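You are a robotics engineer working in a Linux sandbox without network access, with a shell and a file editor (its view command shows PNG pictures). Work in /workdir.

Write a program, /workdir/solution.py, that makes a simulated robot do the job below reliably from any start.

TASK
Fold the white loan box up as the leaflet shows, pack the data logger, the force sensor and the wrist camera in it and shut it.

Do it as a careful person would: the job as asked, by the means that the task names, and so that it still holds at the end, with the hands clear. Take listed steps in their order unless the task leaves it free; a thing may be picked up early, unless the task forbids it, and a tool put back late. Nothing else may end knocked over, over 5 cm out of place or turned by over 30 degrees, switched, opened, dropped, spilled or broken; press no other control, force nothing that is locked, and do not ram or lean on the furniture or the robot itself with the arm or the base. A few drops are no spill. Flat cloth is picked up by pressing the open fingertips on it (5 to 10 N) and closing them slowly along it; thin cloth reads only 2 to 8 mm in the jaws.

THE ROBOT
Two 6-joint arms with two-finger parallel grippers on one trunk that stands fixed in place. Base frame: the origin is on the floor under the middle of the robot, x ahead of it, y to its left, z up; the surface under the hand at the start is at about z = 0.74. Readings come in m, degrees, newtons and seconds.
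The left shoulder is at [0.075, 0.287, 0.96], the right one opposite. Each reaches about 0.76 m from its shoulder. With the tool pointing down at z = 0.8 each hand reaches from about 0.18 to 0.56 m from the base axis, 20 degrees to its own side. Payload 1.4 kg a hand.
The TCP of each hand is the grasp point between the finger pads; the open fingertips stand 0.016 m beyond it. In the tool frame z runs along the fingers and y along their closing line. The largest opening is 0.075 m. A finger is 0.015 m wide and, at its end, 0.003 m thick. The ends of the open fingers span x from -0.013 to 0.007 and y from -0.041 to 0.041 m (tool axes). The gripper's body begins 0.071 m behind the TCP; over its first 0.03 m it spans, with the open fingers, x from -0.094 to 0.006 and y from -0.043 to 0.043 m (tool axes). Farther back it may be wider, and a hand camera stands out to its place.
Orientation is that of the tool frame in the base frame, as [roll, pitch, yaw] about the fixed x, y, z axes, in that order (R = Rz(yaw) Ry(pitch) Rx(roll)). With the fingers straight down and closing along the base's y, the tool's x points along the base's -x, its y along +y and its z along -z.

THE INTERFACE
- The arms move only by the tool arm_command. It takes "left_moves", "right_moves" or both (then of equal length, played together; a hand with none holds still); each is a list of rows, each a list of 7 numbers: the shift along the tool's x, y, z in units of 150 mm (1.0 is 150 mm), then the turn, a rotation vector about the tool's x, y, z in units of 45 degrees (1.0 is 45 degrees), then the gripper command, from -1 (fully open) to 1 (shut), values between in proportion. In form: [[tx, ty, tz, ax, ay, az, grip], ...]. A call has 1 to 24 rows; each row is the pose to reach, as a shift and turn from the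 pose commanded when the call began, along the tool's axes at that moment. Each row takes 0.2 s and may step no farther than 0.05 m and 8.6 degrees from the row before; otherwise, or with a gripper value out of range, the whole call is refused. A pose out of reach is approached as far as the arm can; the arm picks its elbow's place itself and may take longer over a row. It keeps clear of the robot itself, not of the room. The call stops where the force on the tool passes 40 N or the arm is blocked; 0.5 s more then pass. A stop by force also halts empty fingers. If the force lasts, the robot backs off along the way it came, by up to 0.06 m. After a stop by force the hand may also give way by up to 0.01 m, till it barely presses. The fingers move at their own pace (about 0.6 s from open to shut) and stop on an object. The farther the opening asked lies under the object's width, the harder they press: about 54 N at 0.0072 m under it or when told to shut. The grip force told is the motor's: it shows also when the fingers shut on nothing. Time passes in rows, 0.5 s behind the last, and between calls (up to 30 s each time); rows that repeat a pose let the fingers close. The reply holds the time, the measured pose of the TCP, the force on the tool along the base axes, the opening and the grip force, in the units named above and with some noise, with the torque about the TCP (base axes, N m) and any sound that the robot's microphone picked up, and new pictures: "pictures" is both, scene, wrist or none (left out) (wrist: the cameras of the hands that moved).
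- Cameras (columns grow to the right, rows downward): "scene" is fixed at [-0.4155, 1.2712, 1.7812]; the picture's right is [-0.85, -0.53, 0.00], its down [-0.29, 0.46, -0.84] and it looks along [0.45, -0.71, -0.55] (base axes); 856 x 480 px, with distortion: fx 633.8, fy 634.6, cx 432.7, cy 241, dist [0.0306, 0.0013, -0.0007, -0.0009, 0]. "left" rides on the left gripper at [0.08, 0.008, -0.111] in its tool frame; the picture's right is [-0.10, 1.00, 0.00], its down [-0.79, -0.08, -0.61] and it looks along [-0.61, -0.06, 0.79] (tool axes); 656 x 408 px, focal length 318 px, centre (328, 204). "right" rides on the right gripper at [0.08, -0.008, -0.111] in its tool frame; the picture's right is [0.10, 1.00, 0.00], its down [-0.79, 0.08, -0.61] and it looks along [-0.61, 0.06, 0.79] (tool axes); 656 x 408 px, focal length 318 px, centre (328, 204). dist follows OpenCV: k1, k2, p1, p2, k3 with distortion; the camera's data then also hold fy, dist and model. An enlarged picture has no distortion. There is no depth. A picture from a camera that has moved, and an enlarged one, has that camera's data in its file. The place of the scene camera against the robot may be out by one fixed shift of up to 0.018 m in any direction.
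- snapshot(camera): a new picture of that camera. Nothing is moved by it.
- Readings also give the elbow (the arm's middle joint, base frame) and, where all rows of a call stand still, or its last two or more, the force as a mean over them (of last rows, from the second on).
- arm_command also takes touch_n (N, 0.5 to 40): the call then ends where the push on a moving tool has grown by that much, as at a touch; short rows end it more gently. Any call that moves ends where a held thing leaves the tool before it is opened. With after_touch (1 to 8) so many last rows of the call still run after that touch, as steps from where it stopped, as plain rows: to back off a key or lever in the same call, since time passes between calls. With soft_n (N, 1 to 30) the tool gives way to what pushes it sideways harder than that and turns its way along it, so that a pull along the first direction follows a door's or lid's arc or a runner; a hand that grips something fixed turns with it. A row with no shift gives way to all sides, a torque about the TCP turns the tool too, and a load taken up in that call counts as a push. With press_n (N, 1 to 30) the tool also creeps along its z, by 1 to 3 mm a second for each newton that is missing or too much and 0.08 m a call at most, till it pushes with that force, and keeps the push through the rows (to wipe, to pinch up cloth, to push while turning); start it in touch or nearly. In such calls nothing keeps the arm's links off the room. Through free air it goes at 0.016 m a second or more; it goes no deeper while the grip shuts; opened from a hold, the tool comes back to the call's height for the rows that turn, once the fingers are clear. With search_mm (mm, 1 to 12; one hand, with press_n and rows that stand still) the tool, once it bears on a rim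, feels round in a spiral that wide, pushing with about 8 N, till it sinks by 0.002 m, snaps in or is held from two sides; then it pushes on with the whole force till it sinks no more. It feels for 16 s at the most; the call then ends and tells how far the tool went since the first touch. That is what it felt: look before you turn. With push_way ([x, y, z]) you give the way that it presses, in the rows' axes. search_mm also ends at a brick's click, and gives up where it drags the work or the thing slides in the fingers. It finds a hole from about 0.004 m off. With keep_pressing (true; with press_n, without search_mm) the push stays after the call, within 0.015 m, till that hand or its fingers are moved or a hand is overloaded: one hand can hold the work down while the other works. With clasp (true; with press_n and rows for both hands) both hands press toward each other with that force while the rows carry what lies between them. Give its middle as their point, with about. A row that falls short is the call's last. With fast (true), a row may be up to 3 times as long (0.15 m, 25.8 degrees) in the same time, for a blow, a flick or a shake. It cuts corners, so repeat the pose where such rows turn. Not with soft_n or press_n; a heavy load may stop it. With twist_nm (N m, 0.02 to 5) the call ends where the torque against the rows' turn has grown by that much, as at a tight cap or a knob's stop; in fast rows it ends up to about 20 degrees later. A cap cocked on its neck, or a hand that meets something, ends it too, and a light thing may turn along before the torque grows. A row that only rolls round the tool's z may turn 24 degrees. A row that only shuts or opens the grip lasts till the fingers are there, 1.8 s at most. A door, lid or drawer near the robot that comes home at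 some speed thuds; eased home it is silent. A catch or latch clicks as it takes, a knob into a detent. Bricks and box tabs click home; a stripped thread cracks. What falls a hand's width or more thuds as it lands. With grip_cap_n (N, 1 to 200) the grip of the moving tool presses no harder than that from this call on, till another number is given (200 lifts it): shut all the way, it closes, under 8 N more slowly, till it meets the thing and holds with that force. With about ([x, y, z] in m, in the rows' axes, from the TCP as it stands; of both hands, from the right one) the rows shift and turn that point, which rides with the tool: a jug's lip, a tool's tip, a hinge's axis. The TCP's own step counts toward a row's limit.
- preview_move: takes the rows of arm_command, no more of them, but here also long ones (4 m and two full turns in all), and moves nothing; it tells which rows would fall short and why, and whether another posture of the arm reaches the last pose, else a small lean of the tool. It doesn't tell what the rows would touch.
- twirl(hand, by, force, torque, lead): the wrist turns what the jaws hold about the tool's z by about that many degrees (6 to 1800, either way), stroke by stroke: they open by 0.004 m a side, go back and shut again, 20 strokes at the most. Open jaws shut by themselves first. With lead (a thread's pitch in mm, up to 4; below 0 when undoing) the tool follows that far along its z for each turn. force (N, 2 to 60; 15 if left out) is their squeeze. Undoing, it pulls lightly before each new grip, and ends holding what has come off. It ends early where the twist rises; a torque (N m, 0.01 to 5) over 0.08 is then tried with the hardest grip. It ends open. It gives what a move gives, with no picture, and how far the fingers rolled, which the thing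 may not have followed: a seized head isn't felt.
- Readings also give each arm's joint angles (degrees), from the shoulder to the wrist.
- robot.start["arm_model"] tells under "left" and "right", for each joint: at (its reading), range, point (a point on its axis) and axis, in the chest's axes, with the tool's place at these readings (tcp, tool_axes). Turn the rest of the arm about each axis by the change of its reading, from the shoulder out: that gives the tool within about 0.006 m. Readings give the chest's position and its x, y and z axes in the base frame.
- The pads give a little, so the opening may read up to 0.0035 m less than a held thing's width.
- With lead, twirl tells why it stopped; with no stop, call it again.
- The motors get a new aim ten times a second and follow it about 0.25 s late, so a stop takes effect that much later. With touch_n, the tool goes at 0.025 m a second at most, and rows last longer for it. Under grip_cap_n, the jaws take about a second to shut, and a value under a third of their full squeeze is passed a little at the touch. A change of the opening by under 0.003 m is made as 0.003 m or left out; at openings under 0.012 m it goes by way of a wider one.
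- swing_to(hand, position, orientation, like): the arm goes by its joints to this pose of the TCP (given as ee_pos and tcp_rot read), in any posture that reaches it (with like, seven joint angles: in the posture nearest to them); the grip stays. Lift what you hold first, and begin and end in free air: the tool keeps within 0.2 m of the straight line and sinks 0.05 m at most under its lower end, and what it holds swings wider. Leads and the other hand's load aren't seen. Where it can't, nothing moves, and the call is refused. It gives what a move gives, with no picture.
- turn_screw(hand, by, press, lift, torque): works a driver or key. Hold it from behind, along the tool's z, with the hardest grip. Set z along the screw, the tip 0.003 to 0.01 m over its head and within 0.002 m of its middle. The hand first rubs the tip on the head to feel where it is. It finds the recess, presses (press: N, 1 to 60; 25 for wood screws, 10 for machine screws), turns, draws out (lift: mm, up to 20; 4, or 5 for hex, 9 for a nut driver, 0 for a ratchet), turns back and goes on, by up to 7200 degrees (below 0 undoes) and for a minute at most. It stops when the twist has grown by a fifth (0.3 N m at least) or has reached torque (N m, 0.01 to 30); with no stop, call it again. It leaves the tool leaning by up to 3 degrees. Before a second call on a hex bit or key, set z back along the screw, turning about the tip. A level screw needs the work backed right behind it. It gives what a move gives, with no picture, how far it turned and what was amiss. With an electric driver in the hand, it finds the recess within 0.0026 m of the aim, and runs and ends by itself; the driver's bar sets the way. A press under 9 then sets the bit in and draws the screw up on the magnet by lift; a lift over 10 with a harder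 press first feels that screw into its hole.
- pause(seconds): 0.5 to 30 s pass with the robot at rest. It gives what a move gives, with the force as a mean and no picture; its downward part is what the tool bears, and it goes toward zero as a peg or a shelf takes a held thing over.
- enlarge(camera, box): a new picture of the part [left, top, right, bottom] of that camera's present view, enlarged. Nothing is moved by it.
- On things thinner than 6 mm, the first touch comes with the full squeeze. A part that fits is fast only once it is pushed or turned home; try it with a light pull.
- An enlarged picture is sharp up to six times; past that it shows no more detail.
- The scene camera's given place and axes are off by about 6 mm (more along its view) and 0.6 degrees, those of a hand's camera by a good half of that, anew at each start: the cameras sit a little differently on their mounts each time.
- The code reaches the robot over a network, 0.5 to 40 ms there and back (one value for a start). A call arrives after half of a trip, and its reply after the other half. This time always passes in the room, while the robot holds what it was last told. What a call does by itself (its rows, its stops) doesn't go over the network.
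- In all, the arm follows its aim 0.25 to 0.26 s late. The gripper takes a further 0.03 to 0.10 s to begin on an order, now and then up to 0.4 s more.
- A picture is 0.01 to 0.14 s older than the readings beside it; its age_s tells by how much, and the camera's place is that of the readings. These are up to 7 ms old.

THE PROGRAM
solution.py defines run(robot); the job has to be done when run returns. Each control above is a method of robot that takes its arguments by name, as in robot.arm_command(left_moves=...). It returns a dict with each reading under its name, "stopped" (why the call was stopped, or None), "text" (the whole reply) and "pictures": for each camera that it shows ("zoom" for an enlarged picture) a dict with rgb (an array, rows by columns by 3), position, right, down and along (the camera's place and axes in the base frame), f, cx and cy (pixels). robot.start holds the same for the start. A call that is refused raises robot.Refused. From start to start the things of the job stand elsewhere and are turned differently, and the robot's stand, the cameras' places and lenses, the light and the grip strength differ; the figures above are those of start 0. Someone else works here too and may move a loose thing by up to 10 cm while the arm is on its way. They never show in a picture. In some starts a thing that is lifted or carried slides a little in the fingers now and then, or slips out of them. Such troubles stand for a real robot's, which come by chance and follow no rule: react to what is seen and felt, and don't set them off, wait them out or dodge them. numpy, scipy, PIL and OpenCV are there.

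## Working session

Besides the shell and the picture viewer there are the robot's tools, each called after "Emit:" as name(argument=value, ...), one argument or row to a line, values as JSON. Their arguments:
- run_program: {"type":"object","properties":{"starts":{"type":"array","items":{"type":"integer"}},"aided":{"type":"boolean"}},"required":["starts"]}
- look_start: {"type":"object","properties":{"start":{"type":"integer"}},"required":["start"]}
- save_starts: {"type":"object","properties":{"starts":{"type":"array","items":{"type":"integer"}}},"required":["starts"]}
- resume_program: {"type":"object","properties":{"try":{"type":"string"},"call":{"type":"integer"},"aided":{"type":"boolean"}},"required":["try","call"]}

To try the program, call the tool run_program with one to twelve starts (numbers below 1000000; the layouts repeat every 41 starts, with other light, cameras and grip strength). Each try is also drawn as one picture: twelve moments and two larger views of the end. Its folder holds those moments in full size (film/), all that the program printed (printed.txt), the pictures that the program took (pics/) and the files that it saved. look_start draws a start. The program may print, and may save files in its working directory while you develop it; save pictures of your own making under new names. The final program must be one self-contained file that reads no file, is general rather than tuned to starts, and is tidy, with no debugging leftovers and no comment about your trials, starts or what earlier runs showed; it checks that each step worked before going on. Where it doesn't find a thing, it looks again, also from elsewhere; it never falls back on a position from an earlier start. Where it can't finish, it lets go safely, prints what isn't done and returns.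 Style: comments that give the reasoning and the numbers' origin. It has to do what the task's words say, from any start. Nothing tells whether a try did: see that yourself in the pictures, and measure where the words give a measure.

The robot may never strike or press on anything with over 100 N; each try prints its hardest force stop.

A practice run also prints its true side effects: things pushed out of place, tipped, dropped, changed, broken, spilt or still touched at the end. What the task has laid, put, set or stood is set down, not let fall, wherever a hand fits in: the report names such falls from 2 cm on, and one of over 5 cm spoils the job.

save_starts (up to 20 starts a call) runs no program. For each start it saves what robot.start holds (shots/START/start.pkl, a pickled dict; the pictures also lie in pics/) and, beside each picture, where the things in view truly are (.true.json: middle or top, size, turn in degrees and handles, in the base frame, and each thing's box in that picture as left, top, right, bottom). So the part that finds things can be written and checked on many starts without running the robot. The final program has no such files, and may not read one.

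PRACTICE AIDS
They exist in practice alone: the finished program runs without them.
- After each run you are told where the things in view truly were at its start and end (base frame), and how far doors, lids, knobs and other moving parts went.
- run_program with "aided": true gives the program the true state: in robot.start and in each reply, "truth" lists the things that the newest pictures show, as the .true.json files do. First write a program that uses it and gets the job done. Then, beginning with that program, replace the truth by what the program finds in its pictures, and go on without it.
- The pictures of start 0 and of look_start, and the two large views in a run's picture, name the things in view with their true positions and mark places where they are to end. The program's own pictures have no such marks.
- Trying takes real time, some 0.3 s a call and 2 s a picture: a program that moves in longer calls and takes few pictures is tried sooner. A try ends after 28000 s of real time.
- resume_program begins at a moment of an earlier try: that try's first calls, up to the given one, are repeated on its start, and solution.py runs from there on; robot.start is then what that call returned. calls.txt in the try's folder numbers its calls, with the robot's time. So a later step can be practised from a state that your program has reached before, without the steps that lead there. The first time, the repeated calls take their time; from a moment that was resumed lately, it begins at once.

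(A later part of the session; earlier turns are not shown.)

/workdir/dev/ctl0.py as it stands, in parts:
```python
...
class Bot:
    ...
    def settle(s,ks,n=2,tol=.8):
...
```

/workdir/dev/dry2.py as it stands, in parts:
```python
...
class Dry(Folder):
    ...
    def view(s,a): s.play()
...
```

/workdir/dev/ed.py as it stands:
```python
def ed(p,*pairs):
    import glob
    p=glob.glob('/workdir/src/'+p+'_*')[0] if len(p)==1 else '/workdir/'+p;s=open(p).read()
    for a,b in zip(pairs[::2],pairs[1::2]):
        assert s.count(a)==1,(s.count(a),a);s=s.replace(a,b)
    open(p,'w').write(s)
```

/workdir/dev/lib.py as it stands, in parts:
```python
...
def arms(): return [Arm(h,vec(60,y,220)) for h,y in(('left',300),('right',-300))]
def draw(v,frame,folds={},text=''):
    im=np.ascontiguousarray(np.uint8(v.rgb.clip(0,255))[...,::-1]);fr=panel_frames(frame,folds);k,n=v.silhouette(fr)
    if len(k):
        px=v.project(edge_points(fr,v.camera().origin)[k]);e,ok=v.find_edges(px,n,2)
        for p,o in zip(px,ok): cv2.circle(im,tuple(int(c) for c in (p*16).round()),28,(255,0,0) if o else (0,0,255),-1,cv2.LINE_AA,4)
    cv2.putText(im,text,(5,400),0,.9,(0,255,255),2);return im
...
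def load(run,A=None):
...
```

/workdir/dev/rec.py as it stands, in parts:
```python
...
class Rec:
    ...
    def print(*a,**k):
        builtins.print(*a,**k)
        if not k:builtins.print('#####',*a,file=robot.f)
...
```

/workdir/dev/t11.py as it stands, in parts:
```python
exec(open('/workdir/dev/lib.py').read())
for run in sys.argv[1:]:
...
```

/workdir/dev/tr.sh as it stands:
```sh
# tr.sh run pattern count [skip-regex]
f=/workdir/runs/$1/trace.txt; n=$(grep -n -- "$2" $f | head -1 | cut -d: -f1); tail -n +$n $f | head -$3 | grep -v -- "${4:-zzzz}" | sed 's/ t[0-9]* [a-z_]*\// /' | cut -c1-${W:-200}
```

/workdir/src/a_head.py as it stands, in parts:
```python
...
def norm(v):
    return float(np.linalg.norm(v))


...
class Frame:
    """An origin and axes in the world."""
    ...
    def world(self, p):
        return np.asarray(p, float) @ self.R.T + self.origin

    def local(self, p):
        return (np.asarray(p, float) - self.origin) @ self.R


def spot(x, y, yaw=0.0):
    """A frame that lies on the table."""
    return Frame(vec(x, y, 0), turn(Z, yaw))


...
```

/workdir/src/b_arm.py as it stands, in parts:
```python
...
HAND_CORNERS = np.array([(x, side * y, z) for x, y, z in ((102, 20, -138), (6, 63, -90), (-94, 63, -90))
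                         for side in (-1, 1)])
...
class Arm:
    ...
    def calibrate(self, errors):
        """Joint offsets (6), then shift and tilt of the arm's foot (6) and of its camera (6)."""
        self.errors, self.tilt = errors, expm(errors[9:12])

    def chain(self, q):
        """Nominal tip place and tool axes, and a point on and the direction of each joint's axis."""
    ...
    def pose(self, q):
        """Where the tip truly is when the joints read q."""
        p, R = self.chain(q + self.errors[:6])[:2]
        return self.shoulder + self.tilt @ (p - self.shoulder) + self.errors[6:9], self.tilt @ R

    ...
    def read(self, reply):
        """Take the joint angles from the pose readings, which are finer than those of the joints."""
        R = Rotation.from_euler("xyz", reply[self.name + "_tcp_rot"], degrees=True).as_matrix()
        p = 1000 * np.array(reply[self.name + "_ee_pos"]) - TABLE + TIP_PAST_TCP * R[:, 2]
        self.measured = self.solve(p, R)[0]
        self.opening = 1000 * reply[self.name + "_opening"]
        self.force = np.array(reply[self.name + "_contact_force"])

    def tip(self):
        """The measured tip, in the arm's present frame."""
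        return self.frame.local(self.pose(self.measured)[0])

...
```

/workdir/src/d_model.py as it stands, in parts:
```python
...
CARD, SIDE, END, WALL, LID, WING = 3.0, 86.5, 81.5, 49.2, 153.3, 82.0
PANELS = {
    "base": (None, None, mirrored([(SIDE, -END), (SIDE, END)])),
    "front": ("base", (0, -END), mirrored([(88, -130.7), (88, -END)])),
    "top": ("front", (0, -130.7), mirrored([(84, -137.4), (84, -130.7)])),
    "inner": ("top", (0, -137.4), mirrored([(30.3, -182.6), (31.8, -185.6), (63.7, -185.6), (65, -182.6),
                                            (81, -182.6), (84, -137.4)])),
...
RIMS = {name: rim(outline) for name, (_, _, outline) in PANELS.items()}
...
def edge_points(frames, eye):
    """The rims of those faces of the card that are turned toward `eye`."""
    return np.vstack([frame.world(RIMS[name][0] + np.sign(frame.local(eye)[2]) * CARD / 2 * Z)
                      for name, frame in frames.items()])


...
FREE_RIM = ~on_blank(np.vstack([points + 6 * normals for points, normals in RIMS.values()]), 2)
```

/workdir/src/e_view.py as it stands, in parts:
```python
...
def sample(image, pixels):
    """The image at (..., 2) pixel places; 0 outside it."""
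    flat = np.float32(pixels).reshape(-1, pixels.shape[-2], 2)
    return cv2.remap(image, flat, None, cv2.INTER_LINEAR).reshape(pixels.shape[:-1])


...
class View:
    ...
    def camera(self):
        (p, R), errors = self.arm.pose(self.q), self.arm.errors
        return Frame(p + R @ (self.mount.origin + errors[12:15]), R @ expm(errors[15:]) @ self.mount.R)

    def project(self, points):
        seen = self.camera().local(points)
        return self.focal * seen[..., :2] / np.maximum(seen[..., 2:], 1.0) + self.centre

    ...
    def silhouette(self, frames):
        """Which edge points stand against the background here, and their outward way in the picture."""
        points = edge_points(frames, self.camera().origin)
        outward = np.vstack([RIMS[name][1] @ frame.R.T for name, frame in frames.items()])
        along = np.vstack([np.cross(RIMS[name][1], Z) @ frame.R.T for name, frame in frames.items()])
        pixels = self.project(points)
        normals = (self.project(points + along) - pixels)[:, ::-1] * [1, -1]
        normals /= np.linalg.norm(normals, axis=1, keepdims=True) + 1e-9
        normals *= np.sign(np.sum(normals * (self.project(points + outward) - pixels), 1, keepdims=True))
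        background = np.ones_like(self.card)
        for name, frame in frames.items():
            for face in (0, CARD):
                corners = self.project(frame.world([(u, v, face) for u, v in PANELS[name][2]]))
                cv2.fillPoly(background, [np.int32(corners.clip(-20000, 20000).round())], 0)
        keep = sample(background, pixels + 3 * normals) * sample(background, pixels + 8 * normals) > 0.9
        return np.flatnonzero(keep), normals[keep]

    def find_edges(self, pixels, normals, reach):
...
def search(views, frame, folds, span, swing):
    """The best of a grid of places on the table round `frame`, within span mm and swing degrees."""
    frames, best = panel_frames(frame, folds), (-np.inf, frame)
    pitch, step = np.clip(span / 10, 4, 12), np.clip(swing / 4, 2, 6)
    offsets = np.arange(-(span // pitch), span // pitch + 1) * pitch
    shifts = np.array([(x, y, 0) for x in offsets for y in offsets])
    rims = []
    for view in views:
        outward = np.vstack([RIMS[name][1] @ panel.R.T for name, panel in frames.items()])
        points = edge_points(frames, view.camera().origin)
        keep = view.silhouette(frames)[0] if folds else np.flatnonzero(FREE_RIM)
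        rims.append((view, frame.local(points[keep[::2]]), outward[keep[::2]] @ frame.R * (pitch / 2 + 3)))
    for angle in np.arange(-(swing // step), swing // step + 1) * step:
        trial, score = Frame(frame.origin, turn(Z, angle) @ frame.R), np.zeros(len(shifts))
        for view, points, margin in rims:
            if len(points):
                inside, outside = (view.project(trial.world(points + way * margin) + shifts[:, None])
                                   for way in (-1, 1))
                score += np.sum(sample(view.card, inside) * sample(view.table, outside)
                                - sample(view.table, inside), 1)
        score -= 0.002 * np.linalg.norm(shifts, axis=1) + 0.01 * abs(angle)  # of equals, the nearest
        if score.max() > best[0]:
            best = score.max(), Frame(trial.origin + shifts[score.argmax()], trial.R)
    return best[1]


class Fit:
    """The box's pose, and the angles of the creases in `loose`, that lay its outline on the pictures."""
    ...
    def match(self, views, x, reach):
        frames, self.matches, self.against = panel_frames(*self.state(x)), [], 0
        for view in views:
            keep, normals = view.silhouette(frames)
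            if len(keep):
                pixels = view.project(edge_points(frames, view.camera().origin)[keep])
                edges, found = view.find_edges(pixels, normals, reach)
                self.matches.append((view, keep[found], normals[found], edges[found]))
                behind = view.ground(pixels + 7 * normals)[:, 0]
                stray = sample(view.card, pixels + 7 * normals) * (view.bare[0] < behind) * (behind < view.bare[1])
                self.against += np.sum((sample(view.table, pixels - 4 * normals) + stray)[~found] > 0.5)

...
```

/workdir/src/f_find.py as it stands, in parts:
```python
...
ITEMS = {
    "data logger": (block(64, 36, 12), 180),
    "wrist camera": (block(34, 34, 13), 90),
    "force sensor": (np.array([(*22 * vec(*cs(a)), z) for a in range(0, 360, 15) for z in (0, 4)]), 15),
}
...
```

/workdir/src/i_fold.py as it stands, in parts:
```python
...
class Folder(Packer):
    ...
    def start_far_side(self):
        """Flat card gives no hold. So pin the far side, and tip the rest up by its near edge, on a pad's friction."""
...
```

View /tmp/m.png

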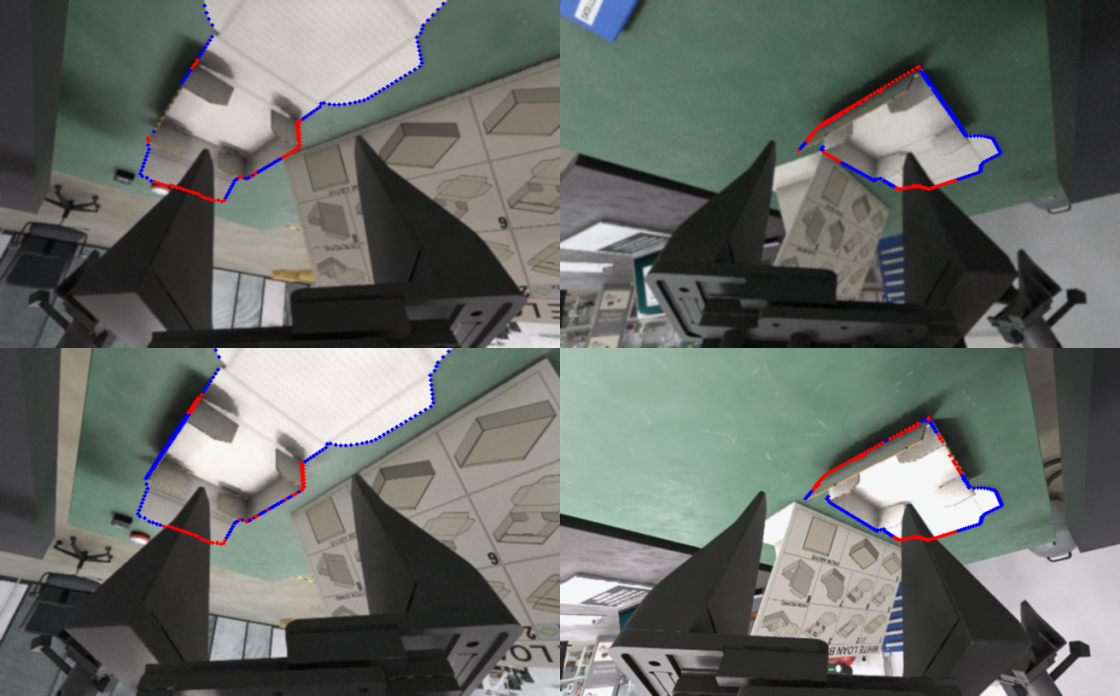

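```bash
cd /workdir; python3 - <<'E'
exec(open('/workdir/dev/ed.py').read())
ed('e','''        """Which edge points stand against the background here, and their outward way in the picture."""
''','''        """Which edge points stand against the background here, their outward way in the picture, and whether
        the card must look white at each: a face that is turned downward mirrors the table's green."""
''','''        background = np.ones_like(self.card)
        for name, frame in frames.items():
            for face in (0, CARD):
                corners = self.project(frame.world([(u, v, face) for u, v in PANELS[name][2]]))
                cv2.fillPoly(background, [np.int32(corners.clip(-20000, 20000).round())], 0)
''','''        background, white = np.ones_like(self.card), np.ones_like(self.card)
        for name, frame in frames.items():
            downward = np.sign(frame.local(eye)[2]) * frame.R[2, 2] < -0.25
            for face in (0, CARD):
                corners = self.project(frame.world([(u, v, face) for u, v in PANELS[name][2]]))
                for mask in (background, white)[:1 + downward]:
                    cv2.fillPoly(mask, [np.int32(corners.clip(-20000, 20000).round())], 0)
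''','''        return np.flatnonzero(keep), normals[keep]
''','''        return np.flatnonzero(keep), normals[keep], sample(white, pixels - 3 * normals)[keep] > 0.9
''','''        points = edge_points(frames, self.camera().origin)
        outward = np.vstack([RIMS[name][1] @ frame.R.T''','''        eye = self.camera().origin
        points = edge_points(frames, eye)
        outward = np.vstack([RIMS[name][1] @ frame.R.T''','''        keep = view.silhouette(frames)[0] if folds else np.flatnonzero(FREE_RIM)
''','''        keep, _, white = view.silhouette(frames)
        keep = keep[white] if folds else np.flatnonzero(FREE_RIM)
''','keep, normals = view.silhouette(frames)','keep, normals, white = view.silhouette(frames)',
'(sample(view.table, pixels - 4 * normals) + stray)','(white * sample(view.table, pixels - 4 * normals) + stray)')
ed('dev/lib.py','k,n=v.silhouette(fr)','k,n,_=v.silhouette(fr)')
E
cat dev/t11.py; for r in 44 45; do echo == $r; grep -m1 -B12 -A9 'was blocked' runs/067_start$r/trace.txt | grep -v 'fit\|regain' | sed 's/ t[0-9]* [a-z_]*\// /; s/ l\[[^r]*r\[/ r[/' | cut -c1-170; done
```

```text
exec(open('/workdir/dev/lib.py').read())
for run in sys.argv[1:]:
    A,V=load(run);last=None;print(run)
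    for P in pairs(V):
        use(P[0],A);st=P[0].state;fo=st['plain']['folds'];f,t=truebox(P[0])
        if not fo or fo.get('back'): continue
        for v in P:v.bare=st['plain']['near_edge']+15,st['plain']['leaflet']-15
        n=list(fo)[-1]
        H=[{n:a} for a in((0,20,52,82) if 'side' in n else (0,40,84) if n!='flap' else (0,56))]
        if n=='inner':H=[dict(front=a,top=0,inner=0) for a in(0,25,50)]+[CURLED,dict(CURLED,front=20),ROLLED]
        key=(n,[round(t.get(k,-1)/5) for k in H[0]])
        if key==last: continue
        last=key;t0=time.time()
        F=[Fit(P,search(P,f,{**fo,**h},24,8),{**fo,**h},loose=list(fo)) for h in H]
        print('  ',n,[round(t.get(k,-1)) for k in H[0]],*['%d/%d%s'%(x.hits,x.against,[round(x.folds[k]) for k in H[0]]) for x in F],'%.1fs'%(time.time()-t0))
== 44
383 roll_front r[-1 -64 27] e[-1 8 15] F[0 -1 2] o31.5 |[7 8 1] 0/0 iw=39 STOP stopped in row 4 (right hand): the held thing left the tool; the commanded pose is now the 
384 roll_front r[-5 -66 3] e[-5 6 -9] F[-1 -2 7] o27.9 |[7 9 1] 0/0 iw=60 lfe=90
385 roll_front |[7 9 1] 0/0
386 roll_front r[-1 -76 7] e[-1 2 -5] F[2 2 -2] o8.7 |[7 9 2] 0/0 iw=108 ls=88 wt=72
387 roll_front |[7 9 2] 0/0
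388 release l[88 47 20] e[0 0 -1] F[-1 1 2] o2.1 |[7 9 2] 0/0
389 release l[88 47 20] e[0 0 -1] F[-1 1 0] o40.1 |[7 8 2] 1/0
390 click_tabs l[-83 225 199] e[-1 -1 -1] F[2 1 1] o75.0 |[7 8 2] 1/0
391 click_tabs r[4 -52 7] e[5 44 0] F[0 -3 10] o10.4 |[16 35 3] 1/1
392 click_tabs |[16 35 3] 1/1
393 click_tabs r[8 -43 7] e[9 59 0] F[-1 -4 13] o11.6 |[20 44 4] 0/1 bw=2 wt=74
394 click_tabs |[20 44 4] 0/1
395 click_tabs r[15 -23 17] e[16 85 9] F[1 0 3] o9.7 |[26 61 7] -1/4 bw=4 STOP stopped in row 1 (right hand): the arm was blocked; the commanded pose is now the measured 
##### Could not roll the front wall: stopped in row 1 (right hand): the arm was blocked; the commanded pose is now the measured one
398 release l[306 299 202] e[-2 -1 -5] F[-2 0 -1] o75.0 |[26 61 8] -1/4
399 let_go l[307 359 206] e[-1 0 -1] F[-2 -2 -1] o75.0 |[26 61 8] -1/4
400 release r[392 46 24] e[-1 -1 -1] F[-2 -2 0] o39.1 |[27 60 2] -1/0 bw=0 wt=70
401 let_go r[389 -16 77] e[-5 -3 -3] F[2 3 0] o39.1 |[27 60 2] -1/0
402 look_at_box r[307 -202 200] e[-3 -2 0] F[1 0 0] o75.0 |[27 60 2] -1/0
== 45
332 roll_front r[-6 -69 6] e[-6 3 -6] F[0 0 3] o27.4 |[7 2 2] 1/0 iw=61 lfe=91 STOP stopped in row 7 (right hand): the held thing left the tool; the commanded pose is now
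333 roll_front r[-7 -68 2] e[-7 3 -10] F[-1 -1 6] o27.4 |[7 2 1] 1/0
334 roll_front |[7 2 1] 1/0
335 roll_front r[-4 -79 5] e[-4 -1 -7] F[3 3 -3] o8.8 |[7 3 2] 1/0 iw=108 ls=88 wt=72
336 roll_front |[7 3 2] 1/0
337 release l[86 49 20] e[-1 0 -1] F[2 1 2] o2.0 |[7 3 2] 1/0
338 release l[86 49 20] e[0 0 -1] F[0 1 0] o40.1 |[8 2 2] 1/0
339 click_tabs l[-52 247 202] e[1 -1 2] F[1 0 1] o75.0 |[8 2 2] 1/0
340 click_tabs r[0 -64 8] e[3 35 2] F[-1 -4 12] o11.2 |[15 19 4] 2/2
341 click_tabs |[15 19 4] 2/2
342 click_tabs r[0 -59 8] e[3 46 2] F[-2 -5 16] o12.9 |[16 25 5] 2/3
343 click_tabs |[16 25 5] 1/2
344 click_tabs r[6 -39 21] e[9 72 15] F[0 0 4] o9.7 |[21 42 11] 1/7 bw=6 STOP stopped in row 1 (right hand): the arm was blocked; the commanded pose is now the measured o
##### Could not roll the front wall: stopped in row 1 (right hand): the arm was blocked; the commanded pose is now the measured one
347 release l[307 298 204] e[-1 0 -5] F[-1 0 -1] o75.0 |[21 42 11] 1/7
348 let_go l[307 358 206] e[-1 0 -2] F[-2 -1 0] o75.0 |[21 42 11] 1/7
349 release r[362 11 24] e[-1 -1 -5] F[0 -1 0] o39.3 |[21 41 1] 1/0 bw=1 iw=105 wt=74
350 let_go r[361 -51 79] e[-2 -3 -1] F[1 2 1] o39.3 |[21 41 1] 1/0
351 look_at_box r[307 -202 201] e[-3 -2 1] F[1 0 1] o75.0 |[21 41 1] 1/0
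```

```bash
cd /workdir; for r in 45 60; do echo == $r; grep 'click_tabs\|HEARD\|press_front\|roll_front .* o[0-9]\.[0-9] |' runs/067_start$r/trace.txt | grep 'r\[\|HEARD' | sed 's/ t[0-9]* [a-z_]*\// /; s/ l\[[^r]*r\[/ r[/' | cut -c1-130; done; echo == 44;  W=150 dev/tr.sh 067_start44 '^402 ' 400 'fit\|regain\|drag\|view' | grep 'wt=\|HEARD' | sed 's/ l\[[^r]*r\[/ r[/' | cut -c1-120| tail -12
```

```text
== 45
326 roll_front r[-6 -218 64] e[-6 -3 -6] F[0 0 1] o0.0 |[7 2 1] 1/0
335 roll_front r[-4 -79 5] e[-4 -1 -7] F[3 3 -3] o8.8 |[7 3 2] 1/0 iw=108 ls=88 wt=72
340 click_tabs r[0 -64 8] e[3 35 2] F[-1 -4 12] o11.2 |[15 19 4] 2/2
342 click_tabs r[0 -59 8] e[3 46 2] F[-2 -5 16] o12.9 |[16 25 5] 2/3
344 click_tabs r[6 -39 21] e[9 72 15] F[0 0 4] o9.7 |[21 42 11] 1/7 bw=6 STOP stopped in row 1 (right hand): the arm was blocked; 
356 drag r[375 43 2] e[0 6 0] F[1 2 10] o0.0 |[5 2 1] 0/0 iw=98 wt=80 HEARD click, click
374 roll_front r[-5 -77 5] e[-5 1 -7] F[3 3 0] o8.7 |[5 4 2] 0/0
379 release r[-4 -78 7] e[-1 1 -1] F[0 -1 0] o8.7 |[7 2 4] 0/1
380 release r[-4 -78 6] e[-1 1 -1] F[-1 0 0] o39.8 |[7 2 1] 0/0
386 press_front r[-7 -77 45] e[-7 -1 -6] F[1 3 26] o0.0 |[7 2 2] 0/0 fw=89 iw=94 wt=86
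546 press_front r[-7 -77 46] e[-7 -1 -5] F[-1 1 26] o0.0 |[8 1 1] -0/0 iw=94
572 press_front r[-6 -75 47] e[-6 1 -4] F[1 0 26] o0.0 |[9 2 1] -1/0
598 press_front r[-5 -75 48] e[-5 1 -3] F[1 -1 25] o0.0 |[9 0 1] 0/0
== 60
401 roll_front r[-6 -217 64] e[-6 -2 -6] F[-1 1 1] o0.0 |[0 -1 1] -0/0
409 roll_front r[-6 -78 5] e[-6 0 -7] F[3 3 -1] o9.0 |[1 0 2] -0/0 iw=108 ls=88 wt=72
414 click_tabs r[2 -57 5] e[5 42 -1] F[-1 -2 10] o10.4 |[12 22 3] -0/1 iw=106 wt=74
416 click_tabs r[7 -49 5] e[10 56 -2] F[-2 -4 13] o11.6 |[18 32 3] -0/1 fw=91
418 click_tabs r[13 -32 13] e[16 79 7] F[0 -1 4] o9.6 |[24 45 7] -1/4 bw=4 STOP stopped in row 1 (right hand): the arm was blocked
430 drag r[392 68 2] e[0 9 0] F[0 2 9] o0.0 |[-2 1 2] -1/0 iw=98 wt=80 HEARD click, click
449 roll_front r[-6 -79 4] e[-6 -1 -8] F[2 3 0] o8.7 |[0 0 1] -1/0
454 release r[-4 -80 6] e[-1 0 -1] F[-1 0 -1] o8.7 |[2 -2 3] 0/0
455 release r[-4 -80 5] e[-1 0 -1] F[0 -1 0] o39.7 |[2 -3 2] 0/0 iw=98
461 press_front r[-6 -76 47] e[-6 0 -4] F[-1 0 27] o0.0 |[-2 0 2] -1/0 iw=94 wt=85
602 press_front r[-3 -75 49] e[-3 1 -2] F[-1 0 27] o0.0 |[-2 1 1] -1/0 iw=94
== 44
566 roll_front |[11 16 2] 0/0 iw=120 wt=59
579 release r[387 7 22] e[-1 0 -5] F[-2 0 0] o39.5 |[33 44 5] 0/2 bw=2 fw=87 iw=100 ls=88 rs=88 wt=43
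580 let_go r[385 -55 77] e[-4 -2 -3] F[3 2 -1] o39.3 |[28 -24 46] 0/11 iw=104 wt=32
581 look_at_box r[306 -200 201] e[-4 0 1] F[2 1 1] o75.0 |[18 -43 2] 3/0 fw=52 iw=74 lfe=86 ls=81 rfe=85 wt=25
600 insist r[-6 -65 41] e F[2 1 2] o51.1 |[8 10 1] -0/0 fw=78 iw=79 lfe=93 rfe=89 wt=28
601 insist r[-6 -67 34] e[-6 1 -12] F[-1 -1 3] o48.3 |[8 10 1] -0/0 iw=88 lfe=88 ls=87 wt=32
602 insist r[-7 -60 27] e[-7 9 -10] F[-2 -1 2] o42.0 |[7 9 1] -0/0 fw=82 iw=94 ls=89 wt=38
603 roll_front r[-9 -64 3] e[-9 7 -9] F[-3 -2 7] o28.1 |[7 9 1] -0/0 fw=89 iw=108 lfe=90 ls=87 wt=46
605 roll_front r[-5 -76 8] e[-5 2 -4] F[3 3 -2] o8.9 |[8 9 3] 1/1 fw=91 iw=122 wt=57
606 roll_front |[8 9 3] 1/1 iw=120 wt=59
619 release r[387 13 25] e[-1 0 -3] F[-1 -2 0] o39.5 |[28 38 6] -0/3 bw=2 fw=87 iw=100 rs=87 wt=43
620 let_go r[384 -48 77] e[-3 -1 -3] F[2 2 -1] o39.3 |[21 -29 45] 1/12 iw=104 wt=32
```

```bash
cd /workdir; for r in 48 28 0; do echo == $r; W=150 dev/tr.sh 067_start$r 'side/start_near_side' 10 'view\|drag\|look_at\|fit'; done; echo; W=150 dev/tr.sh 067_start48 'side/start_near_side' 60 'view\|drag\|look_at\|fit' | sed -n 11,20p; echo;  W=150 dev/tr.sh 067_start28 'side/start_near_side' 60 'view\|drag\|look_at' | sed -n 11,26p
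```

```text
== 48
217 start_near_side r[-108 -60 0] e[-4 -5 -2] F[0 0 20] o0.0 |[4 3 2] 1/0
218 grip l[84 50 29] e[-6 0 -3] F[0 0 1] o44.8 |[4 3 2] 1/0
219 grip l[88 49 30] e[1 -1 -2] F[4 1 0] o1.9 |[4 3 2] 1/0 rs=90
221 start_near_side l[-2 54 153] e[1 4 -4] F[3 -1 0] o1.9 |[-30 7 75] 4/47 lfe=2 ls=25 rs=94
222 start_near_side |[-30 7 75] 4/47
223 start_near_side l[57 54 95] e[-2 5 -6] F[-2 0 -1] o1.9 |[-6 6 36] 2/23 ls=22 rs=92
224 start_near_side r[-101 -51 61] e[3 4 1] F[-1 -1 -1] o0.0 |[-7 4 40] 2/22 ls=12
225 release l[91 49 30] e[4 -1 0] F[-3 1 1] o1.9 |[8 1 2] 1/0
226 release l[88 49 30] e[0 0 -1] F[-3 0 0] o40.0 |[5 1 2] 1/0 rs=82
== 28
218 start_near_side r[-107 -57 2] e[-3 -2 0] F[-2 -2 23] o0.0 |[-3 -1 2] -0/0
219 grip l[88 51 30] e[-2 1 -2] F[0 -1 2] o44.9 |[-3 -1 2] -0/0
220 grip l[89 49 30] e[2 -1 -2] F[5 -1 -1] o2.0 |[-3 -1 2] -0/0 rs=90
222 start_near_side l[-20 57 163] e[3 8 -3] F[2 1 -1] o2.0 |[-49 6 84] 5/53 bw=2 lfe=2 ls=20 rs=96
223 start_near_side |[-72 14 61] -0/47 bw=-2 fw=2 lfe=-8 ls=-4 rs=98
224 start_near_side l[40 47 86] e[-20 -3 -15] F[-5 1 0] o2.3 |[-40 1 30] -4/19 lfe=-25 ls=-15 rs=92
225 start_near_side r[-103 -53 58] e[1 2 -2] F[0 1 -2] o0.0 |[-33 2 33] -1/19 lfe=-7 ls=-1
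226 release l[74 44 29] e[-15 -6 -1] F[-6 1 2] o2.3 |[-23 -5 2] -2/0 bw=0 rs=87
227 release l[72 43 30] e[-16 -6 0] F[1 -1 0] o40.0 |[-23 -5 2] -2/0 rs=82
== 0
205 start_near_side r[-106 -60 1] e[-2 -5 -1] F[0 -2 24] o0.0 |[-1 0 2] -0/0
206 grip l[86 50 29] e[-4 0 -3] F[1 1 1] o45.1 |[-1 0 2] -0/0
207 grip l[87 49 30] e[1 -1 -2] F[4 1 0] o1.9 |[-1 0 2] -0/0 rs=89
209 start_near_side l[-3 47 156] e[1 -1 -1] F[4 -6 -3] o1.9 |[-34 0 72] -1/50 bw=2 l=12 lfe=2 ls=49 rs=92
210 start_near_side |[-34 0 72] -1/50
211 start_near_side l[57 50 98] e[-2 2 -2] F[-3 1 0] o1.9 |[-9 2 39] 1/23 l=1 ls=22
212 start_near_side r[-99 -51 63] e[5 4 3] F[-1 0 -2] o0.0 |[-10 2 39] 1/23
213 release l[94 45 33] e[6 -4 3] F[-3 1 2] o1.9 |[6 -5 4] -0/2 bw=-2
214 release l[87 46 31] e[0 -3 1] F[-3 0 2] o40.0 |[3 -5 2] -0/0 bw=0 rs=82

233 raise_side l[-111 53 4] e[-6 3 -2] F[0 1 2] o74.9 |[3 2 1] 0/0
234 raise_side l[-96 49 8] e[3 -1 2] F[-6 1 1] o74.9 r[18 -55 -2] e[-7 -5 -4] F[2 0 22] o0.0 |[4 2 1] 0/0
235 insist l[-95 51 18] e[1 1 -2] F[-4 -2 -4] o66.6 |[5 3 1] -1/0 ls=22
236 insist l[-69 48 37] e[22 -2 8] F[1 -1 -1] o55.7 |[7 4 1] -3/0 ls=10
237 insist l[-47 45 49] e[37 -5 12] F[-2 0 0] o41.9 |[7 4 1] -3/0
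238 grip l[-55 46 48] e[32 -4 9] F[2 -1 -1] o0.0 |[7 4 1] -3/0
##### Could not fold the sides: the near side is not in the jaws, which read 0.0 mm
240 regain |[7 4 1] -3/0
241 regain |[7 4 1] -3/0
242 release l[323 107 50] e[-4 2 -6] F[0 0 -2] o30.1 |[7 4 1] -3/0

   fit 196 0 near side:0 [419.  57.  -0.] -3
   fit 187 1 near side:52 [419.  57.  -0.] -3 ns=55
   fit 202 70 near side:82 [419.  57.  -0.] -3 ns=86
   fit 196 0 [419.  57.  -0.] -3
   fit 151 0 [377.  68.  -0.] -1
243 raise_side r[21 -52 2] e[-4 -2 0] F[0 -2 24] o0.0 |[-3 -1 1] 0/0
244 raise_side l[-107 52 4] e[-3 2 -2] F[0 0 1] o75.1 |[-3 -1 1] 0/0
245 raise_side l[-70 45 17] e[28 -5 11] F[-1 0 0] o71.1 r[17 -54 0] e[-8 -4 -2] F[2 -3 23] o0.0 |[-3 -1 1] 0/0
246 insist l[-59 44 29] e[36 -6 13] F[-1 -1 -1] o64.1 |[-3 -1 1] 0/0
247 insist l[-53 47 35] e[37 -3 10] F[0 0 -2] o54.2 |[-3 -1 1] 0/0
248 insist l[-48 46 41] e[36 -4 10] F[-2 -1 1] o42.3 |[-3 0 1] 0/0
249 grip l[-53 47 41] e[33 -3 7] F[2 -1 -1] o0.0 |[-3 0 1] 0/0
##### Could not fold the sides: the near side is not in the jaws, which read 0.0 mm
251 regain |[-3 0 1] 0/0
252 regain |[-3 0 1] 0/0
253 release l[319 119 42] e[-5 2 -6] F[-1 0 -2] o29.9 |[-3 0 1] 0/0
```

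```bash
cd /workdir; cat > dev/both.py <<'E'
# both.py run first last: both tips in the believed box frame
exec(open('/workdir/dev/lib.py').read())
log=pickle.load(open('/workdir/runs/%s/log.pkl'%sys.argv[1],'rb'));A=arms();off=log[0][1].get('offset',0)
for i in range(int(sys.argv[2]),int(sys.argv[3])+1):
    n,r=log[i-off];st=r['state']
    if 'left_ee_pos' not in r: continue
    for a,(e,f) in zip(A,st['arms']):a.calibrate(np.array(e));a.read(r);a.frame=spot(*st['box'])
    print(i,np.round(st['box']),st['plain']['near_edge'],*[x for a in A for x in(a.tip().round(),(a.force@a.frame.R).round())])
E
python3 dev/both.py 067_start48 219 223; python3 dev/both.py 067_start28 220 224; python3 dev/both.py 067_start0 207 211; for r in 45 44 60 16; do grep -A1 'start_near_side l' runs/067_start$r/trace.txt | head -2 | cut -c1-150; done
```

```text
219 [380.  61.   0.] 250 [88. 49. 30.] [ 4.  1. -0.] [-108.  -60.   -0.] [-0. -0. 20.]
220 [380.  61.   0.] 250 [88. 49. 30.] [4. 0. 1.] [-108.  -60.   -0.] [ 0.  0. 20.]
221 [380.  61.   0.] 250 [ -2.  54. 153.] [ 3. -1.  0.] [-110.  -59.    4.] [-1. -2. 24.]
222 [380.  61.   0.] 250 [ -2.  54. 153.] [ 3. -0. -1.] [-110.  -59.    4.] [-1. -1. 23.]
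223 [380.  61.   0.] 250 [57. 54. 95.] [-2. -0. -1.] [-109.  -59.    0.] [ 0.  0. 18.]
220 [439.  61.  -1.] 310 [89. 49. 30.] [ 5. -1. -1.] [-107.  -57.    2.] [-1. -3. 24.]
221 [439.  61.  -1.] 310 [89. 49. 30.] [ 4. -1.  0.] [-107.  -57.    2.] [-2. -2. 24.]
222 [439.  61.  -1.] 310 [-20.  57. 163.] [ 2.  1. -1.] [-114.  -56.    6.] [-4. -1. 23.]
223 [439.  61.  -1.] 310 [-34.  61. 141.] [ 2. -2. -3.] [-140.  -70.  -25.] [-4.  1.  4.]
224 [439.  61.  -1.] 310 [40. 47. 86.] [-5.  1.  0.] [-156. -105.  -42.] [-2.  0.  6.]
207 [379.  63.  -1.] 170 [87. 49. 30.] [4. 1. 0.] [-106.  -60.    1.] [-1. -3. 24.]
208 [379.  63.  -1.] 170 [87. 49. 30.] [2. 0. 0.] [-106.  -60.    1.] [-1. -2. 24.]
209 [379.  63.  -1.] 170 [ -3.  47. 156.] [ 4. -6. -3.] [-106.  -59.    2.] [-1. -3. 26.]
210 [379.  63.  -1.] 170 [ -3.  47. 156.] [ 4. -4. -1.] [-106.  -59.    2.] [-1. -1. 26.]
211 [379.  63.  -1.] 170 [57. 50. 98.] [-3.  1.  0.] [-106.  -59.    2.] [-1. -2. 24.]
198 t308 fold_side/start_near_side l[-3 47 157] e[1 -2 0] F[5 -4 -1] o2.0 |[-26 4 72] -1/50 fw=2 l=11 lfe=2 ls=49 rs=92
199 t315 fold_side/start_near_side |[-26 4 73] -1/50
243 t382 fold_side/start_near_side l[-21 55 163] e[4 6 -3] F[3 -1 -2] o2.1 |[-37 12 82] 4/54 bw=2 l=2 lfe=2 ls=30 rs=95
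244 t390 fold_side/start_near_side |[-37 12 82] 4/54
267 t408 fold_side/start_near_side l[6 52 148] e[0 0 -3] F[4 -6 -2] o2.0 |[-29 3 68] -1/47 bw=2 fw=2 l=12 lfe=2 ls=46 rs=92
268 t416 fold_side/start_near_side |[-29 3 68] -1/47
209 t320 fold_side/start_near_side l[-2 47 156] e[1 -3 -1] F[4 -5 -2] o2.1 |[-37 8 72] -0/50 bw=2 l=12 lfe=2 ls=48 rs=92
210 t328 fold_side/start_near_side |[-37 8 72] -0/50
```

```bash
cd /workdir
grep STOP runs/067_start79/trace.txt | cut -c1-260 | head -3; n=$(grep -m1 STOP runs/067_start79/trace.txt | cut -d' ' -f1); python3 dev/both.py 067_start79 $n $n; python3 - <<'E'
exec(open('/workdir/dev/lib.py').read())
for run in ('067_start79','066_start38','067_start16','067_start0'):
    log=pickle.load(open('/workdir/runs/%s/log.pkl'%run,'rb'));A=arms();k=0
    for i,(n,r) in enumerate(log):
        if 'out of reach' in r.get('text','') or 'bear' in r['where'] and k<1:
            a=A[0];a.read(r);p,R,P,_=a.chain(a.measured);st=r['state'];a.calibrate(np.array(st['arms'][0][0]))
            print(run,i,np.round(st['box']),st['plain']['leaflet'],'nominal tip',p,'true',a.pose(a.measured)[0],'q',np.degrees(a.measured),'wrist',P[5],'corners',Frame(p,R).world(HAND_CORNERS)[[2,3,4,5]][:,[0,2]].ravel());k+=1
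            if k>1:break
E
```

```text
166 t223 fold_side/start_far_side l[-108 44 44] e[-1 2 30] F[1 1 2] o74.8 |[-2 -4 2] -1/0 STOP None["left hand out of reach, approached as far as the arm can: row 11 (row 11: the arm would meet the robot's body; short by 0.007 m and 0.0 degrees)"]
192 t260 fold_side/start_far_side l[-108 44 31] e[-2 2 17] F[1 0 1] o74.8 |[-2 -4 2] -0/0 STOP None["left hand out of reach, approached as far as the arm can: row 12 (row 12: the arm would meet the robot's body; short by 0.006 m and 0.0 degrees)"]
216 t296 fold_side/start_far_side l[-106 45 41] e[0 3 27] F[1 1 1] o75.1 |[-2 -3 2] -1/0 STOP None["left hand out of reach, approached as far as the arm can: row 11 (row 11: the arm would meet the robot's body; short by 0.004 m and 0.0 degrees)"]
166 [347.  77.  -1.] 150 [-108.   44.   44.] [1. 1. 2.] [110. -59.   2.] [-1. -3. 22.]
067_start79 166 [347.  77.  -1.] 500 nominal tip [235.8 117.3  50.9] true [240.1 122.4  44.2] q [ 45.1   0.1 148.6  12.4  79.  -45. ] wrist [217.4 141.9 235.9] corners [165.5 126.  290.8 138.7 160.4 161.7 285.8 174.4]
067_start79 192 [348.  78.  -1.] 500 nominal tip [236.  118.2  37.8] true [240.4 123.2  31.1] q [ 44.7   3.2 149.6   8.6  78.7 -45.1] wrist [218.8 142.7 222.9] corners [166.1 113.4 291.5 125.3 161.5 149.1 286.9 161. ]
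066_start38 186 [340.  81.   4.] 500 nominal tip [231.5 119.6  70.1] true [236.4 124.3  63.8] q [ 45.9  -4.6 147.1  18.1  80.6 -38.8] wrist [213.2 142.1 255.3] corners [158.7 146.2 283.8 157.3 163.1 181.7 288.2 192.8]
066_start38 244 [339.  81.   3.] 500 nominal tip [226.7 124.1  68.8] true [231.6 128.7  62.5] q [ 45.4  -5.  147.6  19.1  79.7 -40.1] wrist [212.  145.7 254.5] corners [155.8 146.3 281.2 155.4 159.1 181.2 284.5 190.3]
067_start16 150 [364.  72.   1.] 530 nominal tip [256.2 126.2   2.2] true [256.3 113.6   1. ] q [ 42.   15.8 145.9   3.6  80.8 -46.2] wrist [241.6 136.3 188.8] corners [186.2  81.6 311.8  91.3 186.  110.3 311.6 120. ]
067_start0 161 [371.  75.  -1.] 540 nominal tip [257.6 119.3   5.9] true [262.  124.2   0.1] q [ 39.4  14.8 146.6   2.5  75.1 -49.8] wrist [248.  145.7 191.3] corners [190.8  83.9 316.6  90.7 187.7 120.7 313.6 127.5]
```

```bash
cd /workdir; W=170 dev/tr.sh 067_start45 'work/stand_back_wall' 14 'view\|drag\|look_at'; echo;  W=170 dev/tr.sh 067_start45 'shut/press_front' 24 'view\|drag\|look_at'; echo; W=170 dev/tr.sh 067_start60 'shut/press_front' 24 'view\|drag\|look_at'
```

```text
452 stand_back_wall l[-4 278 14] e F[1 0 -3] o0.0 r[-4 -83 18] e[-2 -4 -2] F[2 2 -1] o8.7 |[-4 -1 12] -0/7
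453 stand_back_wall l[-5 254 14] e[-5 -1 -1] F[1 1 -2] o0.0 |[-4 -2 12] -0/6
454 stand_back_wall r[-1 -79 14] e[2 -1 -1] F[-2 -2 9] o8.7 |[1 0 2] 1/0 l=4
455 lift_lid l[0 213 115] e[0 0 0] F[0 1 -4] o0.0 r[-1 -79 14] e[2 -1 -1] F[-2 -4 8] o8.7 |[0 0 3] 1/1 l=26
456 lift_lid l[-3 112 131] e[-3 -3 1] F[-2 1 1] o10.0 r[-1 -78 14] e[2 0 -1] F[0 -1 9] o8.7 |[0 0 2] 1/0 l=75
457 lift_lid l[12 87 70] e[12 19 2] F[0 18 6] o74.6 r[0 -100 14] e[3 -21 -1] F[0 -8 11] o9.2 |[1 -23 1] 1/0 bw=25 iw=94 l=85 rbe=93 wt=86
458 stand_back_wall |[1 -23 1] 1/0 bw=32 l=80
459 stand_back_wall l[3 254 90] e F[-2 -1 1] o0.0 r[-2 -93 14] e[1 -14 -1] F[0 -4 10] o8.8 |[1 -14 1] 1/0 l=42 rlw=84
460 stand_back_wall l[2 321 92] e[2 1 -1] F[-2 -1 1] o0.0 |[0 -14 1] 1/0 rbe=85
461 release r[-3 -85 15] e[0 -6 0] F[-1 -1 2] o8.7 |[-1 -6 2] 1/0 iw=96 l=40
462 release r[-2 -82 15] e[1 -3 -1] F[-2 -1 0] o39.6 |[-1 -6 1] 1/0 wt=84
   fit 157 17 [367.   7.   0.] 2 ns=84 ffe=81 nfe=80 fw=91 back=41
   fit 149 15 back:0 lid:0 [374.   7.  -0.] 1 fs=95 ns=83 ffe=87 nfe=78 fbe=82 front=101 fw=78 lid=7

546 press_front r[-7 -77 46] e[-7 -1 -5] F[-1 1 26] o0.0 |[8 1 1] -0/0 iw=94
547 shut l[-3 330 78] e[-3 0 -2] F[0 -1 2] o0.0 r[-6 -70 60] e F[1 0 1] o0.0 |[8 1 1] -0/0
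548 shut r[-3 -69 47] e[-3 -1 -3] F[1 -1 11] o0.0 |[8 1 1] -0/0
549 lift_lid l[-3 175 141] e[-3 -3 3] F[2 2 -1] o0.0 r[-3 -68 47] e[-3 0 -3] F[1 0 12] o0.0 |[8 1 1] -0/0 l=53
550 lift_lid l[-7 98 112] e[-7 -2 0] F[-2 1 1] o28.2 r[-3 -67 47] e[-3 1 -3] F[-1 1 10] o0.0 |[8 1 1] -0/0 bw=27 l=81
551 lift_lid l[-7 72 60] e[-7 5 -8] F[0 4 2] o75.0 r[-2 -75 32] e[-2 -7 -18] F[1 0 6] o0.0 |[-3 -43 1] 7/0 rbe=87 wt=86
552 shut l[-5 63 51] e[-5 4 -8] F[0 1 -1] o68.9 |[-3 -69 1] 6/0 iw=92 rbe=85
553 shut r[-1 -74 124] e[-1 -1 0] F[0 0 2] o0.0 |[-1 -80 1] 5/0 l=72
554 shut r[-5 -50 89] e[-5 5 -1] F[0 -1 2] o0.0 |[-1 -81 1] 5/0
555 shut l[-5 60 41] e[-5 5 -9] F[-2 2 0] o65.6 r[-5 -57 51] e[-5 6 -2] F[1 1 1] o0.0 |[-1 -102 1] 4/0 bw=20 l=64
556 shut l[-11 65 33] e[-11 11 -16] F[-1 2 1] o65.6 |[-1 -102 1] 4/0
557 shut r[0 -92 53] e[0 1 -2] F[-1 0 -2] o0.0 |[-1 -102 1] 4/0
558 shut l[-12 71 28] e[-12 17 -17] F[-2 2 0] o65.6 |[-1 -102 1] 4/0 l=66
559 shut |[-1 -102 1] 4/0
560 shut l[0 149 114] e[0 0 -1] F[0 -1 -1] o62.7 |[-1 -102 1] 4/0 l=42
561 shut |[-1 -102 1] 4/0
   fit 43 116 [352. -28.  -0.] -0 fs=83 ns=93
   fit 74 86 flap:60 back:50 lid:15 [355. -53.  -0.] 4 ns=91 front=86 fw=80 lid=8
   fit 62 99 flap:60 back:52 lid:35 [352.  16.   0.] -2 fs=83 fw=82
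   fit 50 97 flap:60 back:52 lid:52 [352.  18.   0.] -2 fs=84 ns=95 back=47 lid=49
   fit 69 24 [ 360. -104.   -0.] 6 ns=81 back=95 lid=84
   fit 104 15 flap:60 back:50 lid:15 [ 360. -104.   -0.] 6 ns=82 fw=94 back=42 lid=11
   fit 46 99 flap:60 back:52 lid:35 [351. -13.   0.] 2 fs=85 ns=95 fw=80 back=50 lid=32

602 press_front r[-3 -75 49] e[-3 1 -2] F[-1 0 27] o0.0 |[-2 1 1] -1/0 iw=94
603 shut l[-2 328 76] e[-2 -2 -4] F[0 0 1] o0.0 r[-4 -70 60] e F[0 -1 1] o0.0 |[-2 1 1] -1/0
604 shut r[0 -68 48] e[0 0 -2] F[-1 0 13] o0.0 |[-2 1 1] -1/0
605 lift_lid l[-5 174 142] e[-5 -4 4] F[1 2 1] o0.0 r[-1 -67 48] e[-1 1 -2] F[-1 -1 11] o0.0 |[-2 1 1] -1/0
606 lift_lid l[-5 96 114] e[-5 -4 1] F[-2 2 1] o29.0 r[-1 -67 48] e[-1 1 -2] F[0 -2 12] o0.0 |[-2 1 1] -1/0 bw=78 l=16 lbe=89
607 lift_lid l[-4 69 66] e[-4 1 -1] F[0 2 2] o75.1 r[-1 -67 48] e[-1 1 -2] F[-1 -2 12] o0.0 |[-2 1 1] -1/0 bw=90 l=30 rbe=90
608 shut l[-3 57 59] e[-3 -2 0] F[0 1 0] o69.0 |[-2 1 1] -1/0 l=55
609 shut r[0 -74 125] e[0 -1 1] F[0 0 1] o0.0 |[-2 1 1] -1/0
610 shut r[-2 -54 88] e[-2 1 -2] F[0 -3 2] o0.0 |[-2 1 1] -1/0 bw=84 l=67 lf=105
611 shut l[-2 56 47] e[-2 1 -3] F[-2 2 3] o65.8 r[-3 -61 50] e[-3 2 -3] F[0 -1 1] o0.0 |[-2 1 1] -1/0 bw=86 l=81 lf=108
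612 shut l[-2 56 46] e[-2 1 -3] F[-2 1 3] o66.1 |[-2 1 1] -1/0 l=83
613 shut r[0 -92 52] e[0 0 -3] F[1 0 -3] o0.0 |[-2 1 1] -1/0 l=86 lf=91
614 shut l[-3 56 40] e[-3 2 -5] F[-2 2 4] o63.2 |[-2 1 1] -1/0 bw=88 l=92 lf=87
615 shut |[-2 1 1] -1/0
616 shut l[3 149 114] e[3 0 -1] F[0 -1 0] o62.9 |[-2 1 1] -1/0 rlw=88
617 shut |[-2 1 1] -1/0
   fit 120 0 [373.  11.  -0.] 1 fs=95 ffe=87 front=95 back=87 lid=98
   fit 98 66 flap:60 back:50 lid:15 [374.  11.  -0.] 0 fs=96 ns=92 ffe=89 front=96
   fit 98 64 flap:60 back:52 lid:35 [374.  10.  -0.] 0 fs=96 ns=91 ffe=90 front=97
   fit 92 65 flap:60 back:52 lid:52 [374.  11.  -0.] 0 fs=96 ns=91 ffe=90 front=97
##### The box is folded, packed and shut.
```

```bash
cd /workdir
python3 - <<'E'
exec(open('/workdir/dev/lib.py').read())
for run in sorted(glob.glob('/workdir/runs/06[3-7]*')):
    log=pickle.load(open(run+'/log.pkl','rb'));T={}
    for i,(n,r) in enumerate(log):
        for t in r.get('truth',[]):
            if t['name'] in list(ITEMS)+['white loan box']:
                c=1000*np.array(t['centre']);o=T.get(t['name'])
                if o is not None and norm(c-o[0])>15 and 'right_ee_pos' in r:
                    d=min(norm(1000*np.array(r[h+'_ee_pos'])-c) for h in('left','right'))
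                    if t['name'] in ITEMS and d>35 and 'shut' not in r['where'] or t['name'] not in ITEMS and d>200 and 'drag' not in r['where']: print(run[-12:],i,o[1],t['name'],(c-o[0]).round(),round(d),r['where'][-2:],round(r['clock']))
                T[t['name']]=c,i
E
grep -m1 -B5 'Could not make' runs/067_start44/trace.txt | cut -c1-150;  grep -m1 -B22 'Could not fold' runs/067_start60/trace.txt | grep -v 'fit\|drag\|look_at'| sed 's/ t[0-9]* [a-z_]*\// /'| cut -c1-150
```

```text
s/063_start7 369 368 white loan box [-2. 27.  0.] 291 ['locate', 'view'] 622
s/063_start7 379 378 white loan box [ 0. 37.  0.] 264 ['locate', 'view'] 636
/064_start23 439 438 data logger [-38. 143.  -1.] 193 ['pack', 'put'] 784
/064_start23 442 441 wrist camera [ -8.   3. -47.] 56 ['put', 'release'] 788
/064_start23 447 446 force sensor [-45. -31.   0.] 59 ['pack', 'take'] 795
s/064_start7 464 463 data logger [-36. 146.  -2.] 193 ['pack', 'put'] 810
s/064_start7 467 466 wrist camera [ -1.   0. -47.] 56 ['put', 'release'] 814
/065_start23 80 79 force sensor [-26.  86.   0.] 93 ['clear_room', 'take'] 109
s/065_start7 324 323 white loan box [ 1. 18.  0.] 335 ['seat_front', 'locate'] 562
s/067_start0 66 65 wrist camera [  2. -58.   0.] 96 ['approach', 'view'] 90
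s/067_start0 67 66 wrist camera [  1. -37.   0.] 122 ['approach', 'view'] 91
/067_start44 53 52 wrist camera [ 82. -47.   0.] 98 ['clear_room', 'take'] 72
/067_start44 444 443 white loan box [ -2. -26. -44.] 312 ['locate', 'look_at_box'] 784
/067_start44 540 539 white loan box [ -8. -33. -42.] 314 ['locate', 'look_at_box'] 943
/067_start44 581 580 white loan box [-10. -19. -44.] 303 ['locate', 'look_at_box'] 1014
47 t62 look_out/view |[10 5 1] 1/0
50 t70 approach/view |[10 5 1] 1/0
53 t72 clear_room/take r[535 -270 27] e[-1 0 -1] F[0 0 1] o75.0 |[10 5 1] 1/0
54 t74 clear_room/take r[535 -269 7] e[-1 1 1] F[1 0 1] o75.0 |[10 5 1] 1/0
55 t78 take/grip r[536 -268 5] e[0 1 -1] F[1 0 3] o0.0 |[10 5 1] 1/0
##### Could not make room: the wrist camera is not in the jaws, which read 0.0 mm
201 bear l[-108 47 1] e[3 1 1] F[-2 0 3] o74.8 |[1 1 2] -0/0
202 bear l[-107 47 1] e[1 0 0] F[-4 1 4] o74.8 |[1 1 2] -0/0
203 bear l[-105 47 2] e[3 0 1] F[-3 0 3] o74.8 |[1 1 2] -0/0
204 bear l[-95 45 4] e[10 -2 2] F[-3 1 -1] o74.8 |[1 1 2] -0/0
205 bear l[-99 46 2] e[-3 1 -2] F[0 -1 8] o74.5 |[1 2 2] -0/0
206 bear l[-97 46 3] e[2 0 1] F[-1 0 5] o74.8 |[1 2 2] -0/0
207 start_far_side l[21 37 161] e[28 -5 -6] F[-2 0 0] o74.8 |[4 5 5] -2/3 rs=2
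208 start_far_side |[4 5 5] -2/3
209 start_far_side l[-68 38 47] e[23 -4 3] F[1 -2 0] o74.8 r[113 -55 59] e[1 0 -1] F[0 0 -1] o0.0 |[4 5 2] -2/0 rs=9
215 raise_side r[-29 -52 1] e[-4 -2 -1] F[0 -2 25] o0.0 |[1 2 1] -1/0
216 raise_side l[102 51 6] e[-3 1 -1] F[-1 1 5] o74.5 |[1 2 1] -1/0
217 raise_side l[95 50 7] e[-3 0 0] F[5 0 0] o75.1 r[-26 -52 2] e[-1 -2 0] F[-4 -2 24] o0.0 |[1 2 1] -1/0
218 insist l[95 51 17] e[-1 1 -4] F[6 0 -2] o67.0 |[0 2 1] 0/0 rs=24
219 insist l[90 56 25] e[-1 6 -6] F[7 2 -1] o56.5 |[-2 3 1] 2/0 rs=37
220 insist l[86 58 36] e[2 8 -3] F[8 2 -1] o41.8 |[-5 5 1] 3/0 rs=48
221 grip l[63 57 44] e[-24 7 2] F[-1 0 1] o0.0 |[-10 7 1] 6/0 rs=23
##### Could not fold the sides: the far side is not in the jaws, which read 0.0 mm
```

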